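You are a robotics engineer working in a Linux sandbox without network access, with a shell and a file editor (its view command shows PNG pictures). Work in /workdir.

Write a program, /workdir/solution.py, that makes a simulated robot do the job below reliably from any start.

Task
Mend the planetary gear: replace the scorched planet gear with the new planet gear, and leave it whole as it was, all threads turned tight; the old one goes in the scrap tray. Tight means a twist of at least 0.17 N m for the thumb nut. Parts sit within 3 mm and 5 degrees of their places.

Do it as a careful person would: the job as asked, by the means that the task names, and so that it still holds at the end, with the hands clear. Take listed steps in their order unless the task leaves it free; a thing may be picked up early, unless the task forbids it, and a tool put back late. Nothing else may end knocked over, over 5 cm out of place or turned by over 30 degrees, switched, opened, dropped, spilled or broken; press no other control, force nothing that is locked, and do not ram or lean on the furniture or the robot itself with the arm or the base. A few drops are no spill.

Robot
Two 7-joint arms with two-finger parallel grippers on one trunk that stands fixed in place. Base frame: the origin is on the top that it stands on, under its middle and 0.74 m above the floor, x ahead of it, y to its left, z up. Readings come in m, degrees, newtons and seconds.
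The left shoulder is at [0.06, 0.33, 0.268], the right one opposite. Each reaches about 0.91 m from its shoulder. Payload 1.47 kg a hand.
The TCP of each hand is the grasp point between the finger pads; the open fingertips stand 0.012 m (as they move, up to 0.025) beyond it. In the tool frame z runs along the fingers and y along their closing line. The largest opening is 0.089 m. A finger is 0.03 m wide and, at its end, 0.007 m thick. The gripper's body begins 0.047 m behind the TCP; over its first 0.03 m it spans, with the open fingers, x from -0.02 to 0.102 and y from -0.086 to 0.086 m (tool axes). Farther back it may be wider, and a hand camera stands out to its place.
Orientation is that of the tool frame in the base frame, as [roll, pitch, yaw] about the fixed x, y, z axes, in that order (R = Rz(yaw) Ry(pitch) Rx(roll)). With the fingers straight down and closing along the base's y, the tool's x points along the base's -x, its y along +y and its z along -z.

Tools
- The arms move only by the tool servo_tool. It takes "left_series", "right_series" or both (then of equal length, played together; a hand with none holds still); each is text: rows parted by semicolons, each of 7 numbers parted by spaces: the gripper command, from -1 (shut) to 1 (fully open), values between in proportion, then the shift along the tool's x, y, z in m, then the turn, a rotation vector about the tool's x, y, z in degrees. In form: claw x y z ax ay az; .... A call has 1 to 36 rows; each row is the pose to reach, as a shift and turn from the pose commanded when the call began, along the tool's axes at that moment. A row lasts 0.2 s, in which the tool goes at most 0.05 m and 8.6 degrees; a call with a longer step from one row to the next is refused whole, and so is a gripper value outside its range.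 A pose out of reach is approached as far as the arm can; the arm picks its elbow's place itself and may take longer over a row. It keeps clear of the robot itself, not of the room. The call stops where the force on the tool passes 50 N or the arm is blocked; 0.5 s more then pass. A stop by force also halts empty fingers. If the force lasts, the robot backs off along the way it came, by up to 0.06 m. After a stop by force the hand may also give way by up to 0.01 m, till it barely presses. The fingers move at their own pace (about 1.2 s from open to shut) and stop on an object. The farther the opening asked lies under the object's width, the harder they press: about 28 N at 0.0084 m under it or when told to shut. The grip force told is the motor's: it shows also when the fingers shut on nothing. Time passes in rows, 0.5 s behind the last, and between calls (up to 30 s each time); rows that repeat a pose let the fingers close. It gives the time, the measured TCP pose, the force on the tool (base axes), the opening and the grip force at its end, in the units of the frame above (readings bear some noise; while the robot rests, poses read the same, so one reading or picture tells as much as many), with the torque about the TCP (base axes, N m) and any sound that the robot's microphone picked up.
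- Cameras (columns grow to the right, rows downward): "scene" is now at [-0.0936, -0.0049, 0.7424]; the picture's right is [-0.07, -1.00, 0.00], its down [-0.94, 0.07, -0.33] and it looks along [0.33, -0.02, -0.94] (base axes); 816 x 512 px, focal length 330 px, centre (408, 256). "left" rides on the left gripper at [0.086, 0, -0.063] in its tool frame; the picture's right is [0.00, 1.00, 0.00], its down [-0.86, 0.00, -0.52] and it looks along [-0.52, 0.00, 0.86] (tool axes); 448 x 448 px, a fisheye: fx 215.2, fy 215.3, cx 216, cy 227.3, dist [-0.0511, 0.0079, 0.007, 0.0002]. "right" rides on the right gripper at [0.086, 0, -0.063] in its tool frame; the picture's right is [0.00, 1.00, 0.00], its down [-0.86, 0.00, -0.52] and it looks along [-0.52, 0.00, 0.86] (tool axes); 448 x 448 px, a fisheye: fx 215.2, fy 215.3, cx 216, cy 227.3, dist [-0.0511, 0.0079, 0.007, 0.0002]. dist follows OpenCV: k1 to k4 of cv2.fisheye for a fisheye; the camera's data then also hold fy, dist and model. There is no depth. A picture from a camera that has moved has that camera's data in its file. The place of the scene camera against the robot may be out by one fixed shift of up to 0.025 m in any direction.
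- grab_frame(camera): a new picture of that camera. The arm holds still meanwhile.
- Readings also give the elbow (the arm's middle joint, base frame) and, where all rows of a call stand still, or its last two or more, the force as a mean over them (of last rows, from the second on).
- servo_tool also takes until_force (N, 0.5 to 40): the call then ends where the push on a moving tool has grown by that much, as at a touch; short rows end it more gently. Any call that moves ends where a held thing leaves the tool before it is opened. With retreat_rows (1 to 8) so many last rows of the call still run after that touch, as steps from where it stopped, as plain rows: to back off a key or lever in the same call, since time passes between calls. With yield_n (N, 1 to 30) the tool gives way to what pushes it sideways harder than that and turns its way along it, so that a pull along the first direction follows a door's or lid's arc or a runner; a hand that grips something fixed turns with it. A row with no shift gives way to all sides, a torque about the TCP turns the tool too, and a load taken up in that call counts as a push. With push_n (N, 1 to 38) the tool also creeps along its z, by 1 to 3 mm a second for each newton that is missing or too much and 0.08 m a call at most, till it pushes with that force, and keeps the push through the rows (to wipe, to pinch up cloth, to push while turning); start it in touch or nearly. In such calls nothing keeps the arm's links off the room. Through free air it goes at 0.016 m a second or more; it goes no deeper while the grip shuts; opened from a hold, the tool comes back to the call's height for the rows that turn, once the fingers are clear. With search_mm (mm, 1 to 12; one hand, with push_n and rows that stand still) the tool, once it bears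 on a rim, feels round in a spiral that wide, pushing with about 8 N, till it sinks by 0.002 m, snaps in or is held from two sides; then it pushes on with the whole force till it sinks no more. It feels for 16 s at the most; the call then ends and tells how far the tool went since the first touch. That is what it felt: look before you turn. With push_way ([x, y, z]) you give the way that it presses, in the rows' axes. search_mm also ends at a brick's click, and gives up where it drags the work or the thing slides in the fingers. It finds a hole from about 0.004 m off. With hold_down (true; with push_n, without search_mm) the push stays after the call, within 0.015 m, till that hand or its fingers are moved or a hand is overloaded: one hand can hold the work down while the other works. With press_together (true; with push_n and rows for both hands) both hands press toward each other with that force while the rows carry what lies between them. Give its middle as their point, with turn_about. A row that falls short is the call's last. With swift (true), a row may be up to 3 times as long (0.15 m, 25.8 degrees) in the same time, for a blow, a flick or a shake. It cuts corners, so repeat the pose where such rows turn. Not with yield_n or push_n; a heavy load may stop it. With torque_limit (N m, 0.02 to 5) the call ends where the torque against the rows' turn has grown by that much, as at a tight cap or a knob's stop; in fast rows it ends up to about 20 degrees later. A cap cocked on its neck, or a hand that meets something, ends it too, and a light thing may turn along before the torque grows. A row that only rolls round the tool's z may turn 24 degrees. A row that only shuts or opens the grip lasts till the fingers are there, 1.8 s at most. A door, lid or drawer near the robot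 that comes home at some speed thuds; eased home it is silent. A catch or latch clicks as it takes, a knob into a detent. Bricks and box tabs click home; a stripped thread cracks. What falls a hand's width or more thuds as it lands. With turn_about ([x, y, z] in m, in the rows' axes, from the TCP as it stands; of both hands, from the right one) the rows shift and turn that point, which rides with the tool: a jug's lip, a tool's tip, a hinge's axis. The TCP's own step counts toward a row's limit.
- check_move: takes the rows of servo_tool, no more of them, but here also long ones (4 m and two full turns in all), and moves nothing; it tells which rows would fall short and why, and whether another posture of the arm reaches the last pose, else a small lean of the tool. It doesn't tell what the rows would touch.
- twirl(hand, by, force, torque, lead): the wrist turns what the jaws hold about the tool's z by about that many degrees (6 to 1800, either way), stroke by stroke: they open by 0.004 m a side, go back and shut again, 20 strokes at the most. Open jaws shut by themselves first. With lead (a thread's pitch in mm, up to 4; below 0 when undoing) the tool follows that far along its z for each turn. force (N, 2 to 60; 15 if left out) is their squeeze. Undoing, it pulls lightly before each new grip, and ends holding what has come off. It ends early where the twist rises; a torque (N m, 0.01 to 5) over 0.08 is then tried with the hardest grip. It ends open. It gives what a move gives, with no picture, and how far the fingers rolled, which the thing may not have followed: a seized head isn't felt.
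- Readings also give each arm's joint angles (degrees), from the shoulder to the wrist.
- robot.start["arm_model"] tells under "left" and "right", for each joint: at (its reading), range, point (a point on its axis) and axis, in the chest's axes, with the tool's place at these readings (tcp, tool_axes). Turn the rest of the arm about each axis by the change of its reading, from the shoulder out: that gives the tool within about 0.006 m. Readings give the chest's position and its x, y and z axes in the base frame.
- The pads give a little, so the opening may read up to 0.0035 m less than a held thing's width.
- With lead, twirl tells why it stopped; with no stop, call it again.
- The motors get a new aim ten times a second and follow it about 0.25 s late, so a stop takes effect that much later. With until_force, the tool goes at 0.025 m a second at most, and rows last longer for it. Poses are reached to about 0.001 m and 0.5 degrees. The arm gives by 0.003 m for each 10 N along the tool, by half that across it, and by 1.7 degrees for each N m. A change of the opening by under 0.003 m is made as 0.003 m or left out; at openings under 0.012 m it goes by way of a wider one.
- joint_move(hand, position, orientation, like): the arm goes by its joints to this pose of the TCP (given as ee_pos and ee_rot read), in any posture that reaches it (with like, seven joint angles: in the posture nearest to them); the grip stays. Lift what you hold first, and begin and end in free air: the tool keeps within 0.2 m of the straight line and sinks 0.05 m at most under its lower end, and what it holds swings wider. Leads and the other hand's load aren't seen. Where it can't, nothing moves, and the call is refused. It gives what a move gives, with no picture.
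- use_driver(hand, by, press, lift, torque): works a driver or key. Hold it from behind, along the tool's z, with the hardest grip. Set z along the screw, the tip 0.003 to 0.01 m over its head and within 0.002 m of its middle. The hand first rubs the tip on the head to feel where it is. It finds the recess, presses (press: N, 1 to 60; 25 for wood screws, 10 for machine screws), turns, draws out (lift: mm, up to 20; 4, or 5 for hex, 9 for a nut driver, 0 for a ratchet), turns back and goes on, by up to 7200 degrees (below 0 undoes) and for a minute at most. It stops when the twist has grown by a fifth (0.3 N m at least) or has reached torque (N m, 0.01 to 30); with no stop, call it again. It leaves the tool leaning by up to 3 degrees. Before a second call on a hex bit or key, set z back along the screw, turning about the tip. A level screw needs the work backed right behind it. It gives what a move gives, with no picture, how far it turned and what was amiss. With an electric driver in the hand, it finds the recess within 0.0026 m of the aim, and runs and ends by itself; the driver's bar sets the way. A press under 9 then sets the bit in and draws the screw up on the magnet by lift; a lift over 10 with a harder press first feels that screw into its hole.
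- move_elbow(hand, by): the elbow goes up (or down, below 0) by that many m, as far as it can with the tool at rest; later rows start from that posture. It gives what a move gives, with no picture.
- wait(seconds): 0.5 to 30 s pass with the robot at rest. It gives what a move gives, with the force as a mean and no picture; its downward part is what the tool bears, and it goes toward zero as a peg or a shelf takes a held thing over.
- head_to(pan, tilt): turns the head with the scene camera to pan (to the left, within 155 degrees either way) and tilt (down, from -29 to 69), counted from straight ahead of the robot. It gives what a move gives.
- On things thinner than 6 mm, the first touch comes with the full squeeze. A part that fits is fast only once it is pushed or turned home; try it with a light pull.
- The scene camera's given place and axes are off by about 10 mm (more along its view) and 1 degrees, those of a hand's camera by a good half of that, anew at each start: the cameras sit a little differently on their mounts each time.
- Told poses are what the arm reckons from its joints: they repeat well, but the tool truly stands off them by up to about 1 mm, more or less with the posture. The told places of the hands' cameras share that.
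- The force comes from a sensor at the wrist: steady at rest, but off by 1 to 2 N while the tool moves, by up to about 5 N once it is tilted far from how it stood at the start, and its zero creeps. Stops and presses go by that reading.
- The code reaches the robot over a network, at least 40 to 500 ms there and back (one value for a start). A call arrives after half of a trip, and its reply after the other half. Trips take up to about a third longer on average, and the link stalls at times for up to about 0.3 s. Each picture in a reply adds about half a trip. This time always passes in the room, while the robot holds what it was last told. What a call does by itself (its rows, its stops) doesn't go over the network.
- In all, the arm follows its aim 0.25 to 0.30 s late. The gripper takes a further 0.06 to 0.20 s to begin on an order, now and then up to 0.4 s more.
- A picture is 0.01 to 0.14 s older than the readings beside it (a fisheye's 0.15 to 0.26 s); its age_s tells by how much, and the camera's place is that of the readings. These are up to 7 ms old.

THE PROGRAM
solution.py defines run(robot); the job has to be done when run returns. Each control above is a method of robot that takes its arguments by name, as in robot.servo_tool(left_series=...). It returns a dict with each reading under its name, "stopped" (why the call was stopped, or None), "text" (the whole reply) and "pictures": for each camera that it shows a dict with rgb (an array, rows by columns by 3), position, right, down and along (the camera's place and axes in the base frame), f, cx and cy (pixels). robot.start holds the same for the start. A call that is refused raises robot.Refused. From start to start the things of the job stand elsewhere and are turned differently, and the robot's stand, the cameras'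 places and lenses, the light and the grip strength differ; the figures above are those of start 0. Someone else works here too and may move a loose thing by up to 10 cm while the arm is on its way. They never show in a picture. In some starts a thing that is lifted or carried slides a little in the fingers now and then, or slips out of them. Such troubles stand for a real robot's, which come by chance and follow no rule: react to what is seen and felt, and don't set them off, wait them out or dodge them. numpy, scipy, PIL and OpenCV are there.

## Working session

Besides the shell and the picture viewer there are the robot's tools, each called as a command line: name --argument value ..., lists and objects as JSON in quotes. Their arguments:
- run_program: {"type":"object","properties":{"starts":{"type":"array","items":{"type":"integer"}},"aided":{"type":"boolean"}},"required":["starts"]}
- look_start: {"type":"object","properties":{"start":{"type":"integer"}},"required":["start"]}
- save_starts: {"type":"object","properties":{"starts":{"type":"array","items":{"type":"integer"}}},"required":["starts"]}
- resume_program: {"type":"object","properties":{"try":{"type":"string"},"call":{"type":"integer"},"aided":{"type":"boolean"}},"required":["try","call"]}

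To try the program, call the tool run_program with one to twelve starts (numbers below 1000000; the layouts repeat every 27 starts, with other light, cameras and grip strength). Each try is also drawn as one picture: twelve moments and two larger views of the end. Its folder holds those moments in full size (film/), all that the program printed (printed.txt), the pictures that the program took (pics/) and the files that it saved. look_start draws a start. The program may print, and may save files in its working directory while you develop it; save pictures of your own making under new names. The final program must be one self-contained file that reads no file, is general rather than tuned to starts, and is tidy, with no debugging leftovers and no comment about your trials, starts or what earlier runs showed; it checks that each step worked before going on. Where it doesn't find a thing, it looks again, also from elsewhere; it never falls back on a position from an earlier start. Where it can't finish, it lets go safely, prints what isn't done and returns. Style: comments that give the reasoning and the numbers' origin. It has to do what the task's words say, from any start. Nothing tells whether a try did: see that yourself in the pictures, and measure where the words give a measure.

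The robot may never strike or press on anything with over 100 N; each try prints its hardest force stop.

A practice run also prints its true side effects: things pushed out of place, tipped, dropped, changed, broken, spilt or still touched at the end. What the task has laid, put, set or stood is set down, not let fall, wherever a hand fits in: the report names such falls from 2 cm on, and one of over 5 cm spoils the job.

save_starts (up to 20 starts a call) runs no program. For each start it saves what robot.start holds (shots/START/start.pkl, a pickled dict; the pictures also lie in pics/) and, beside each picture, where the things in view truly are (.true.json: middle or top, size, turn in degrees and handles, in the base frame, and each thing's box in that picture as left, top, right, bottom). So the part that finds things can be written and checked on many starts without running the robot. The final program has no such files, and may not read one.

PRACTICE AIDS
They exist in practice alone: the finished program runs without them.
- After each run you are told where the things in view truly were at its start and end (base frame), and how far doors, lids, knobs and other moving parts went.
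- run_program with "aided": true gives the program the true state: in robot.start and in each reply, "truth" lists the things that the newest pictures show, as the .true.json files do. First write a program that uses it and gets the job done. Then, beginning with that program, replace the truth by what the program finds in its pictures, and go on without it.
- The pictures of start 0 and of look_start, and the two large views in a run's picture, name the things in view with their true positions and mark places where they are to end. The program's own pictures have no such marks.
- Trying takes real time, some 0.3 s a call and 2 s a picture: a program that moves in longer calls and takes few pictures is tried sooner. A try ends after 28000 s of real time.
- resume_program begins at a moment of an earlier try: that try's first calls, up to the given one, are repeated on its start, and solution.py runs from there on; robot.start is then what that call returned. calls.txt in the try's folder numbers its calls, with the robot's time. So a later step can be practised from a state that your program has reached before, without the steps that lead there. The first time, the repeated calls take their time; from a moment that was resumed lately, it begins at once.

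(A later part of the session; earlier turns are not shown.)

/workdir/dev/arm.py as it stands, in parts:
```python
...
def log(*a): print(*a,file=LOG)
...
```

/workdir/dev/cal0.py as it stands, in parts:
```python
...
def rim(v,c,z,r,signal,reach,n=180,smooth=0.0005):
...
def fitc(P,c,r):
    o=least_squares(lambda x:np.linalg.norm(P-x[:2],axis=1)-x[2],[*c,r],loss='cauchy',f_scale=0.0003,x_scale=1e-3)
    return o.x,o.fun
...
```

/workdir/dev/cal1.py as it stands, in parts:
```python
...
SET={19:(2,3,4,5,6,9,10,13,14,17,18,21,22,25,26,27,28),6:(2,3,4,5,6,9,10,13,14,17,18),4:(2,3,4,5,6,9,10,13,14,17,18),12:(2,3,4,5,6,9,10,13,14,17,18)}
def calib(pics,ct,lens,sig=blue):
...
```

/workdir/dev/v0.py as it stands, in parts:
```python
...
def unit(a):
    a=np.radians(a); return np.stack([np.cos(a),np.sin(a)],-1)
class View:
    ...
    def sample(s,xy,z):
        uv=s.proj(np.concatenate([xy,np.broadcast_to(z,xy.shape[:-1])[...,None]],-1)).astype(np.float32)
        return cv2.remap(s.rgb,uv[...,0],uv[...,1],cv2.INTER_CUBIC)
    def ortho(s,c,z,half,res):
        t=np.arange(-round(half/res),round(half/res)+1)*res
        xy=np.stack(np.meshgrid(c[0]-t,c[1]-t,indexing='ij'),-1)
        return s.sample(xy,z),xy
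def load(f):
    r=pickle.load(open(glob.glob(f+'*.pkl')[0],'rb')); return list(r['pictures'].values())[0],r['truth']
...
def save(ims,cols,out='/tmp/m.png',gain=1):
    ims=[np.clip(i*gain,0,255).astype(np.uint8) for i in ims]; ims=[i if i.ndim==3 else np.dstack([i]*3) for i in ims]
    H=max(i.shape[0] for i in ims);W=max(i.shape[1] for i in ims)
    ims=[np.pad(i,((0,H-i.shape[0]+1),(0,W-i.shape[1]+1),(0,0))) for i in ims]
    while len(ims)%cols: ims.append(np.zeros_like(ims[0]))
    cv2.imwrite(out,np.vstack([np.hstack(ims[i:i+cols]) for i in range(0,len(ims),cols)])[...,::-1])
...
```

run_program --starts '[1,3,14,17]' --aided true

```text
start 1: the program ran to its end; ended at 106 s after 91 calls; force stops 0; side effects: none; picture: runs/015_start1/film.png
truly, at the start (base frame, m): ring gear middle [0.145, 0.065, 0.022], turned -180.0 degrees; planet gear middle [0.1, 0.065, 0.026], turned -170.0 degrees; planet gear middle [0.168, 0.026, 0.026], turned -50.0 degrees; planet gear middle [0.2, 0.224, 0.012], turned -124.0 degrees; sun gear middle [0.145, 0.065, 0.045], turned -180.0 degrees; planet carrier middle [0.134, 0.065, 0.049], turned 90.0 degrees; thumb nut middle [0.1, 0.065, 0.056], turned 90.0 degrees; thumb nut middle [0.167, 0.026, 0.056], turned 90.0 degrees; thumb nut middle [0.168, 0.104, 0.056], turned 90.0 degrees; hand wheel middle [0.145, 0.065, 0.078], turned -180.0 degrees; scorched planet gear middle [0.167, 0.104, 0.026], turned 70.0 degrees; scrap top [0.22, 0.34, 0.004], turned 90.0 degrees; scrap tray middle [0.22, 0.34, 0.012], turned 90.0 degrees
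truly, at the end (base frame, m): ring gear middle [0.145, 0.065, 0.022], turned -180.0 degrees; planet gear middle [0.1, 0.065, 0.026], turned -170.0 degrees; planet gear middle [0.168, 0.026, 0.026], turned -50.0 degrees; planet gear middle [0.2, 0.224, 0.012], turned -124.0 degrees; sun gear middle [0.145, 0.065, 0.045], turned -180.0 degrees; planet carrier middle [0.134, 0.065, 0.049], turned 90.0 degrees; thumb nut middle [0.1, 0.065, 0.056], turned 90.0 degrees; thumb nut middle [0.167, 0.026, 0.056], turned 90.0 degrees; thumb nut middle [0.168, 0.104, 0.056], turned 90.0 degrees; hand wheel middle [0.145, 0.065, 0.078], turned -180.0 degrees; scorched planet gear middle [0.167, 0.104, 0.026], turned 70.0 degrees; scrap top [0.22, 0.34, 0.004], turned 90.0 degrees; scrap tray middle [0.22, 0.34, 0.012], turned 90.0 degrees; gripper plate middle [0.185, 0.84, 0.024], turned 94.0 degrees; adapter disc middle [0.29, 0.9, 0.007], turned 110.0 degrees; leaflet middle [-0.176, 0.101, 0.133], turned 96.0 degrees

start 3: the program ran to its end; ended at 119 s after 91 calls; force stops 0; side effects: none; picture: runs/015_start3/film.png
truly, at the start (base frame, m): ring gear middle [0.145, -0.035, 0.022], turned -180.0 degrees; planet gear middle [0.1, -0.035, 0.026], turned -170.0 degrees; planet gear middle [0.168, -0.074, 0.026], turned -50.0 degrees; planet gear middle [0.05, 0.123, 0.012], turned -21.0 degrees; sun gear middle [0.145, -0.035, 0.045], turned -180.0 degrees; planet carrier middle [0.134, -0.035, 0.049], turned 90.0 degrees; thumb nut middle [0.1, -0.035, 0.056], turned 90.0 degrees; thumb nut middle [0.167, -0.074, 0.056], turned 90.0 degrees; thumb nut middle [0.168, 0.004, 0.056], turned 90.0 degrees; hand wheel middle [0.145, -0.035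, 0.078], turned -180.0 degrees; scorched planet gear middle [0.167, 0.004, 0.026], turned 70.0 degrees; scrap top [0.22, 0.24, 0.004], turned 90.0 degrees; scrap tray middle [0.22, 0.24, 0.012], turned 90.0 degrees
truly, at the end (base frame, m): ring gear middle [0.145, -0.035, 0.022], turned -180.0 degrees; planet gear middle [0.1, -0.035, 0.026], turned -170.0 degrees; planet gear middle [0.168, -0.074, 0.026], turned -50.0 degrees; planet gear middle [0.05, 0.123, 0.012], turned -21.0 degrees; sun gear middle [0.145, -0.035, 0.045], turned -180.0 degrees; planet carrier middle [0.134, -0.035, 0.049], turned 90.0 degrees; thumb nut middle [0.1, -0.035, 0.056], turned 90.0 degrees; thumb nut middle [0.167, -0.074, 0.056], turned 90.0 degrees; thumb nut middle [0.168, 0.004, 0.056], turned 90.0 degrees; hand wheel middle [0.145, -0.035, 0.078], turned -180.0 degrees; scorched planet gear middle [0.167, 0.004, 0.026], turned 70.0 degrees; scrap top [0.22, 0.24, 0.004], turned 90.0 degrees; scrap tray middle [0.22, 0.24, 0.012], turned 90.0 degrees; leaflet middle [-0.192, -0.034, 0.133], turned 86.0 degrees; adapter disc middle [0.29, 0.8, 0.007], turned 110.0 degrees; gripper plate middle [0.185, 0.74, 0.024], turned 94.0 degrees

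start 14: the program ran to its end; ended at 137 s after 91 calls; force stops 0; side effects: none; picture: runs/015_start14/film.png
truly, at the start (base frame, m): ring gear middle [0.145, 0.065, 0.022], turned -180.0 degrees; planet gear middle [0.1, 0.065, 0.026], turned -170.0 degrees; planet gear middle [0.168, 0.026, 0.026], turned -50.0 degrees; planet gear middle [0.283, 0.182, 0.012], turned -72.0 degrees; sun gear middle [0.145, 0.065, 0.045], turned -180.0 degrees; planet carrier middle [0.134, 0.065, 0.049], turned 90.0 degrees; thumb nut middle [0.1, 0.065, 0.056], turned 90.0 degrees; thumb nut middle [0.167, 0.026, 0.056], turned 90.0 degrees; thumb nut middle [0.168, 0.104, 0.056], turned 90.0 degrees; hand wheel middle [0.145, 0.065, 0.078], turned -180.0 degrees; scorched planet gear middle [0.167, 0.104, 0.026], turned 70.0 degrees; scrap top [0.22, 0.34, 0.004], turned 90.0 degrees; scrap tray middle [0.22, 0.34, 0.012], turned 90.0 degrees
truly, at the end (base frame, m): ring gear middle [0.145, 0.065, 0.022], turned -180.0 degrees; planet gear middle [0.1, 0.065, 0.026], turned -170.0 degrees; planet gear middle [0.168, 0.026, 0.026], turned -50.0 degrees; planet gear middle [0.283, 0.182, 0.012], turned -72.0 degrees; sun gear middle [0.145, 0.065, 0.045], turned -180.0 degrees; planet carrier middle [0.134, 0.065, 0.049], turned 90.0 degrees; thumb nut middle [0.1, 0.065, 0.056], turned 90.0 degrees; thumb nut middle [0.167, 0.026, 0.056], turned 90.0 degrees; thumb nut middle [0.168, 0.104, 0.056], turned 90.0 degrees; hand wheel middle [0.145, 0.065, 0.078], turned -180.0 degrees; scorched planet gear middle [0.167, 0.104, 0.026], turned 70.0 degrees; scrap top [0.22, 0.34, 0.004], turned 90.0 degrees; scrap tray middle [0.22, 0.34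, 0.012], turned 90.0 degrees; vacuum gauge middle [0.09, 0.91, 0.018], turned 90.0 degrees; gripper plate middle [0.185, 0.84, 0.024], turned 94.0 degrees; adapter disc middle [0.29, 0.9, 0.007], turned 110.0 degrees

start 17: the program ran to its end; ended at 109 s after 91 calls; force stops 0; side effects: none; picture: runs/015_start17/film.png
truly, at the start (base frame, m): ring gear middle [0.155, 0.035, 0.022], turned 0.0 degrees; planet gear middle [0.2, 0.035, 0.026], turned 10.0 degrees; planet gear middle [0.133, 0.074, 0.026], turned 130.0 degrees; planet gear middle [0.149, -0.116, 0.012], turned 21.0 degrees; sun gear middle [0.155, 0.035, 0.045], turned 0.0 degrees; planet carrier middle [0.166, 0.035, 0.049], turned -90.0 degrees; thumb nut middle [0.2, 0.035, 0.056], turned -90.0 degrees; thumb nut middle [0.133, 0.074, 0.056], turned -90.0 degrees; thumb nut middle [0.132, -0.004, 0.056], turned -90.0 degrees; hand wheel middle [0.155, 0.035, 0.078], turned 0.0 degrees; scorched planet gear middle [0.132, -0.004, 0.026], turned -110.0 degrees; scrap top [0.042, -0.148, 0.004], turned 97.0 degrees; leaflet middle [0.445, 0.158, 0.133], turned -71.0 degrees
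truly, at the end (base frame, m): ring gear middle [0.155, 0.035, 0.022], turned 0.0 degrees; planet gear middle [0.2, 0.035, 0.026], turned 10.0 degrees; planet gear middle [0.133, 0.074, 0.026], turned 130.0 degrees; planet gear middle [0.149, -0.116, 0.012], turned 21.0 degrees; sun gear middle [0.155, 0.035, 0.045], turned 0.0 degrees; planet carrier middle [0.166, 0.035, 0.049], turned -90.0 degrees; thumb nut middle [0.2, 0.035, 0.056], turned -90.0 degrees; thumb nut middle [0.133, 0.074, 0.056], turned -90.0 degrees; thumb nut middle [0.132, -0.004, 0.056], turned -90.0 degrees; hand wheel middle [0.155, 0.035, 0.078], turned 0.0 degrees; scorched planet gear middle [0.132, -0.004, 0.026], turned -110.0 degrees; scrap top [0.042, -0.148, 0.004], turned 97.0 degrees; scrap tray middle [0.042, -0.148, 0.012], turned 97.0 degrees; leaflet middle [0.418, -0.935, 0.133], turned -90.0 degrees; vacuum gauge middle [0.21, -0.81, 0.018], turned -90.0 degrees; gauge stand middle [0.21, -0.81, 0.005], turned -90.0 degrees
```

```bash
cd /workdir; head -12 runs/015_start1/log.txt; cat > /tmp/t.py <<'E'
import sys; sys.path.insert(0,'dev')
from cal1 import *
for s in (1,3,14,17):
    pics=[load(f'runs/015_start{s}/%03d'%n) for n in range(2,36)]
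    ct=np.array(T(pics[0][1],'ring gear')[0]['centre'][:2])
    x,E=calib(pics[1::2],ct,0)
    print(s,'shift',(x[:3]*1e3).round(2),'rot',np.degrees(x[3:6]).round(2),'c',((x[10:12]-ct)*1e3).round(2),'R %.2f'%(x[12]*1e3))
    F=[]
    for p,_ in pics:
        v=View(p,x[:10]); c=x[10:12]
        P,w=rim(v,c,0.03,x[12],blue,0.002); ok=(w>0.5*np.percentile(w,70))&(((v.p[:2]-P)*(P-c)).sum(1)<0)
        F.append(fitc(P[ok],c,x[12])[0]-x[10:13])
    F=np.array(F)*1e3
    print('later\n',F[1::2].T.round(2)); print('first-later\n',(F[0::2]-F[1::2]).T[:2].round(2))
    print('told moved',np.array([1e3*np.linalg.norm(a[0]['position']-b[0]['position']) for a,b in zip(pics[::2],pics[1::2])]).round(1))
E
python /tmp/t.py
```

```text
at t=21.0 [144.8  64.6 249.9] [0.1 0.1 0.1] F [-0.1 -0.3 -0.2] Tz 0.0 gap 0.0889 0.0 
later t=22.8 [144.9  64.5 249.8] [0.1 0.1 0.1] F [ 0.2 -0.2 -0.1] Tz 0.0 gap 0.0889 0.0 
at t=25.0 [144.7  65.7 136.1] [0.1 0.1 0.1] F [-0.3 -0.1 -0.3] Tz 0.0 gap 0.0889 0.1 
later t=26.8 [144.7  65.5 135.9] [0.1 0.1 0.1] F [-0.4 -0.2 -0.4] Tz 0.0 gap 0.0889 0.1 
at t=29.4 [145.8  65.7 135.8] [-70.2  -0.1  -0.2] F [ 0.  -0.3 -0.1] Tz -0.02 gap 0.0889 0.0 
later t=31.2 [145.6  65.7 135.8] [-70.1  -0.1  -0.1] F [-0.4 -0.3 -0.2] Tz -0.01 gap 0.0889 0.0 
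at t=35.6 [145.4  65.5 135.3] [69.9 -0.2 -0.1] F [ 0.1 -0.1 -0.3] Tz 0.0 gap 0.0889 0.1 
later t=37.4 [145.4  65.5 135.3] [70.  -0.2 -0.1] F [-0.1  0.2 -0.1] Tz 0.0 gap 0.0889 0.0 
at t=38.4 [185.1  65.2 134.7] [70.  -0.2  0. ] F [-0.3  0.  -0.3] Tz 0.0 gap 0.0889 0.1 
later t=40.2 [184.9  65.3 134.9] [70.  -0.2 -0.1] F [-0.4  0.  -0.3] Tz 0.0 gap 0.0889 0.1 
at t=43.5 [185.1  64.7 135. ] [ 0.1  0.  -0. ] F [-0.1 -0.1  0.1] Tz 0.0 gap 0.0889 0.0 
later t=45.3 [185.   64.7 135. ] [ 0.1  0.  -0. ] F [-0.4  0.   0. ] Tz -0.01 gap 0.0889 0.0 
1 shift [  0.21  -3.65 -10.55] rot [-0.28  0.49 -0.07] c [ 0.44 -1.04] R 79.32
later
 [[ 0.19  0.03  0.19  0.15 -0.08  0.14  0.07 -0.13 -0.11  0.04 -0.07  0.08 -0.08 -0.13  0.07 -0.03  0.02]
 [ 0.07 -0.23  0.03  0.1  -0.16  0.04 -0.07 -0.02  0.08  0.24  0.    0.07  0.02 -0.04  0.06  0.    0.01]
 [-0.04  0.05  0.02  0.05 -0.04  0.03  0.17 -0.13  0.14  0.1  -0.02 -0.03  0.06 -0.07  0.   -0.03 -0.04]]
first-later
 [[ 0.06 -0.02  0.59 -0.04  1.48  0.05 -0.07  0.5   0.51 -0.13 -0.11 -0.01  0.15  0.25  0.3  -0.07 -0.01]
 [ 0.18 -0.28  0.17 -0.01  0.46 -0.04  0.32  0.34 -0.1  -0.06  0.22 -0.09  0.13  0.21 -0.31 -0.1  -0.08]]
told moved [0.1 0.2 0.  0.1 0.5 0.1 0.3 0.4 0.1 0.1 0.3 0.2 0.1 0.2 0.3 0.4 0.3]
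3 shift [-0.45  1.33  5.31] rot [0.08 0.54 0.11] c [0.25 1.6 ] R 79.32
later
 [[ 0.18  0.13  0.04 -0.13  0.13 -0.23 -0.01 -0.14 -0.12  0.11  0.08  0.16  0.29  0.02 -0.14 -0.1  -0.15]
 [ 0.07  0.05  0.13  0.07  0.04 -0.1  -0.23 -0.    0.11  0.14  0.07 -0.15  0.09  0.06  0.14 -0.15 -0.13]
 [ 0.17  0.05  0.09 -0.08 -0.1   0.14  0.1   0.01  0.13 -0.08 -0.13 -0.16  0.03 -0.05 -0.07  0.04  0.04]]
first-later
 [[ 0.   -0.03 -0.02  0.04 -0.25  0.17  0.02  0.18  0.11 -0.09 -0.14 -0.02 -0.07  0.07 -0.04  0.01 -0.12]
 [ 0.22  0.12 -0.11  0.07  0.23  0.08  0.05 -0.08 -0.06 -0.13  0.11  0.06  0.12 -0.    0.14  0.09  0.16]]
told moved [0.1 0.1 0.1 0.1 0.2 0.1 0.1 0.2 0.1 0.2 0.3 0.  0.1 0.2 0.2 0.2 0.1]
14 shift [ 2.75 -0.9   2.38] rot [-0.36  1.11  0.51] c [-1.31  0.09] R 79.29
later
 [[ 0.17 -0.16 -0.27 -0.    0.08  0.05  0.03  0.19  0.01  0.06  0.09 -0.09  0.17 -0.01  0.14 -0.04 -0.2 ]
 [-0.06  0.    0.06 -0.1  -0.    0.18 -0.25 -0.1   0.24  0.22 -0.08  0.1  -0.29  0.06 -0.05 -0.04 -0.06]
 [ 0.06  0.07 -0.02  0.06 -0.12  0.15 -0.07 -0.13  0.1   0.03 -0.11  0.04 -0.03 -0.02  0.    0.07 -0.01]]
first-later
 [[-0.15 -0.02  0.03  0.05 -0.19 -0.03 -0.06  0.06  0.01  0.06  0.08 -0.01 -0.    0.02  0.01 -0.19 -0.01]
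 [ 0.23  0.12 -0.02  0.07  0.   -0.13  0.09 -0.1  -0.09 -0.12  0.06  0.03 -0.02 -0.13 -0.03  0.01 -0.07]]
told moved [0.1 0.1 0.1 0.1 0.2 0.1 0.1 0.1 0.  0.  0.  0.1 0.  0.1 0.1 0.1 0. ]
17 shift [ -1.     2.36 -11.03] rot [-0.03  0.11  0.62] c [-0.33  0.7 ] R 79.06
later
 [[ 0.34 -0.07 -0.05  0.07 -0.07  0.15  0.15 -0.   -0.04  0.11  0.   -0.2   0.23 -0.31  0.03  0.11  0.25]
 [ 0.11  0.08  0.18  0.2   0.1   0.1  -0.2  -0.1  -0.07 -0.24  0.01 -0.17 -0.02 -0.03  0.05  0.01 -0.15]
 [ 0.14  0.01  0.03 -0.   -0.11  0.06  0.16 -0.1   0.14  0.08 -0.16 -0.03  0.17  0.01 -0.   -0.   -0.12]]
first-later
 [[-0.13  0.41 -0.14 -0.11  0.26 -0.    0.02  0.24 -0.07 -0.07  0.31  0.03 -0.04 -0.06  0.08  0.   -0.15]
 [ 0.7  -0.39 -0.    0.05  0.19 -0.83  0.01  0.27 -0.09  0.23 -0.36  0.11  0.08 -0.42  0.07  0.41 -0.07]]
told moved [0.3 0.2 0.1 0.1 0.4 0.5 0.1 0.5 0.1 0.1 0.  0.1 0.2 0.3 0.2 0.3 0.1]
```

```bash
cd /workdir; cat > dev/cal2.py <<'E'
import sys; sys.path.insert(0,'dev')
from cal1 import *
import os
if not os.path.exists('dev/mounts.pkl'):
    M={}
    for s in (19,6,4,12):
        pics=[load(f'runs/012_start{s}/%03d'%n) for n in SET[s]]
        M[s]=calib(pics,np.array(T(pics[0][1],'ring gear')[0]['centre'][:2]),0)[0]
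    for s in (1,3,14,17):
        pics=[load(f'runs/015_start{s}/%03d'%n) for n in range(3,36,2)]
        M[s]=calib(pics,np.array(T(pics[0][1],'ring gear')[0]['centre'][:2]),0)[0]
    pickle.dump(M,open('dev/mounts.pkl','wb'))
M=pickle.load(open('dev/mounts.pkl','rb'))
def tcp(v0):
    p=v0.pic; R=np.array([p['right'],p['down'],p['along']]).T
    Rt=R@np.linalg.inv(np.array([[0,1,0],[-0.8557,0,-0.5175],[-0.5175,0,0.8557]]).T)
    return p['position']-Rt@np.array([0.086,0,-0.063]),Rt
def near(tr,name,p): return min(T(tr,name),key=lambda t:np.linalg.norm(np.array(t['centre'][:2])-p[:2]))
E
cat > /tmp/t.py <<'E'
import sys; sys.path.insert(0,'dev')
from cal2 import *
ims=[]
for s in (19,6,4,12):
    for n,name in ((6,'hand wheel'),(8,'hand wheel'),(10,'thumb nut'),(11,'thumb nut'),(12,'thumb nut'),(22,'planet carrier'),(27,'scorched planet gear')):
        try:
            p,tr=load(f'runs/012_start{s}/%03d'%n); v=View(p,M[s][:6]); t=near(tr,name,tcp(v)[0])
            ims.append(v.ortho(t['centre'],t['foot_top_z'][1],0.027,0.0003)[0])
        except Exception as e: ims.append(np.zeros((9,9,3)))
for s in (1,3,14,17):
    for n in (36,37,38,40)[:4 if s<17 else 2]:
        p,tr=load(f'runs/015_start{s}/%03d'%n); v=View(p,M[s][:6]); t=near(tr,'planet gear',tcp(v)[0])
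        ims.append(v.ortho(t['centre'],t['foot_top_z'][1],0.027,0.0003)[0])
save(ims,7,gain=1.3)
E
python /tmp/t.py
```

```text
(no output)
```

View /tmp/m.png

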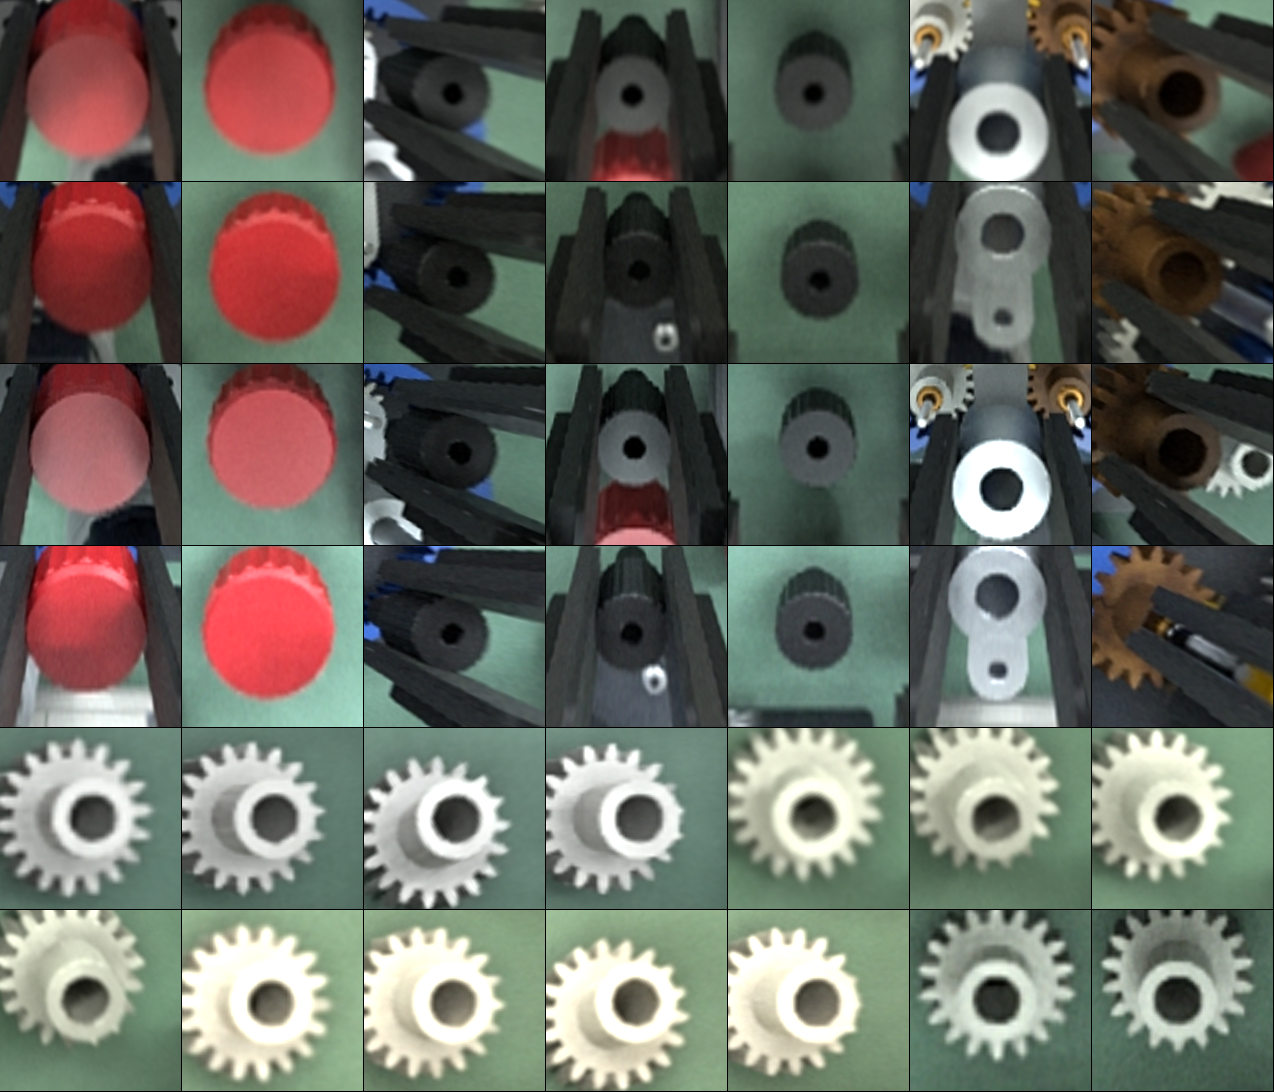

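```bash
cd /workdir; cat > /tmp/t.py <<'E'
import sys; sys.path.insert(0,'dev')
from cal2 import *
def hue(im):
    l=np.log(im.clip(0)+8); return np.stack([l[...,0]-l[...,1],l[...,2]-l[...,1]],-1)
def mode(h):
    h=h.reshape(-1,2); m=np.median(h,0)
    H,a,b=np.histogram2d(*h.T,bins=60,range=[[-.6,.6]]*2); i,j=np.unravel_index(gaussian_filter(H,1).argmax(),H.shape); m=np.array([a[i],b[j]])+0.01
    for _ in range(3): m=h[np.linalg.norm(h-m,axis=1)<0.06].mean(0)
    return m
ims=[]
for run,s,ns in (('012',19,(1,2,3,8,12,20,24,29)),('012',4,(1,2,3,8,12,20)),('015',1,(1,3,7,9,36,38)),('015',14,(1,3,7,9,36,38)),('015',17,(1,3,7,9,36,37))):
    out=[]
    for n in ns:
        p,tr=load(f'runs/{run}_start{s}/%03d'%n); v=View(p,M[s][:6] if n>1 else np.zeros(6))
        im,xy=v.ortho((0.15,0),0,0.3,0.0025); im=cv2.GaussianBlur(im,(0,0),0.7)
        ok=(xy[...,0]>0)&(xy[...,0]<0.3)&(np.linalg.norm(xy-M[s][10:12],axis=-1)>0.12)&(np.linalg.norm(xy-v.p[:2],axis=-1)<0.2+(n==1))
        m=mode(hue(im)[ok]); out.append(m.round(2))
        if n in ns[:2]+ns[4:5]: ims+=[im,np.linalg.norm(hue(im)-m,axis=-1)*1000]
    print(s,*out)
save(ims[:24],6)
# gear dims
lum=lambda im:-np.log(im.mean(-1).clip(0)+15)
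for s,n in ((1,36),(1,37),(1,40),(3,37),(14,37),(17,36),(17,37)):
    p,tr=load(f'runs/015_start{s}/%03d'%n); v=View(p,M[s][:6]); t=near(tr,'planet gear',tcp(v)[0]); c=np.array(t['centre'][:2])
    for _ in range(2):
        P,w=rim(v,c,0.024,0.007,lum,0.002,n=60); x,f=fitc(P,c,0.007); c=x[:2]
    a=np.arange(0,360,1.); res=[]
    for z in np.arange(0.006,0.018,0.001):
        g=v.sample(c+unit(a)[:,None]*np.linspace(0.0215,0.024,6)[None,:,None],z)[...,0].mean(1); res.append(np.mean(g*np.exp(18j*np.radians(a))))
    k=np.argmax(np.abs(res))
    print(s,n,((x-[*t['centre'][:2],0])*1e3).round(2),round(1e3*np.std(f),2),'z',6+k,np.abs(res).round(0),'phase',round(np.degrees(np.angle(res[k]))/18,1),t['yaw']%20)
for s in (19,6,4,12):
  for n,name,r in ((11,'thumb nut',0.003),(12,'thumb nut',0.003),(22,'planet carrier',0.006)):
    p,tr=load(f'runs/012_start{s}/%03d'%n); v=View(p,M[s][:6]); tp=tcp(v)[0]; t=near(tr,name,tp); z=t['foot_top_z'][1]
    c=tp[:2]
    for _ in range(3):
        P,w=rim(v,c,z,r,lum,0.002,n=60); x,f=fitc(P,c,r); c=x[:2]
    print(s,n,name,((x-[*tp[:2],0])*1e3).round(2),round(1e3*np.std(f),2),z,tp[2].round(4))
E
python /tmp/t.py
```

```text
19 [-0.25 -0.16] [-0.24 -0.16] [-0.23 -0.15] [-0.24 -0.15] [-0.24 -0.15] [-0.23 -0.15] [-0.23 -0.15] [-0.23 -0.15]
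4 [-0.28 -0.13] [-0.29 -0.12] [-0.27 -0.12] [-0.29 -0.12] [-0.29 -0.12] [-0.27 -0.11]
1 [-0.4  -0.01] [-0.24 -0.1 ] [-0.24 -0.1 ] [-0.23 -0.1 ] [-0.23 -0.1 ] [-0.22 -0.1 ]
14 [-0.13 -0.25] [-0.18 -0.22] [-0.18 -0.22] [-0.18 -0.21] [-0.18 -0.22] [-0.18 -0.21]
17 [-0.25 -0.16] [-0.27 -0.16] [-0.27 -0.15] [-0.28 -0.16] [-0.26 -0.15] [-0.26 -0.15]
1 36 [ 0.11 -0.75  6.66] 0.16 z 12 [ 1.  5. 11. 18. 23. 26. 27. 25. 21. 16. 10.  4.] phase -3.8 16.0
1 37 [-0.07 -0.65  6.86] 0.14 z 12 [ 9.  8.  3.  6. 15. 23. 26. 25. 19. 10.  2.  4.] phase -3.8 16.0
1 40 [-0.04 -0.9   6.94] 0.11 z 12 [ 9. 10.  7.  2. 12. 21. 26. 24. 16.  6.  3.  8.] phase -3.9 16.0
3 37 [-0.43  1.25  6.84] 0.3 z 11 [ 4.  1.  6. 12. 17. 20. 20. 16. 10.  4.  2.  5.] phase -0.9 19.0
14 37 [-0.96  0.27  6.74] 0.12 z 12 [ 8.  5.  1.  9. 18. 25. 28. 27. 21. 12.  3.  3.] phase 8.4 8.0
17 36 [-0.17  1.02  6.63] 0.16 z 11 [ 3.  9. 15. 21. 25. 27. 27. 24. 20. 14.  8.  2.] phase 0.6 1.0
17 37 [0.03 1.39 6.85] 0.1 z 12 [ 9.  6.  2.  9. 17. 23. 25. 23. 17. 10.  2.  4.] phase 0.6 1.0
19 11 thumb nut [-1.03  0.01  2.77] 0.1 0.039 0.0485
19 12 thumb nut [-0.75  0.48  2.53] 0.07 0.022 0.0779
19 22 planet carrier [-1.52 -0.03  6.12] 0.14 0.105 0.1176
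6 11 thumb nut [0.71 0.36 2.98] 0.21 0.039 0.049
6 12 thumb nut [-0.79 -0.77  2.72] 0.19 0.022 0.0801
6 22 planet carrier [1.39 0.62 6.18] 0.24 0.105 0.1179
4 11 thumb nut [0.41 0.42 3.17] 0.1 0.04 0.0489
4 12 thumb nut [0.74 0.01 2.95] 0.12 0.022 0.0783
4 22 planet carrier [-0.43  0.35  6.36] 0.13 0.105 0.1175
12 11 thumb nut [-1.13  0.14  3.03] 0.25 0.038 0.0486
12 12 thumb nut [-0.8  -0.3   2.73] 0.14 0.022 0.0795
12 22 planet carrier [-0.64  0.35  6.41] 0.24 0.105 0.1183
```

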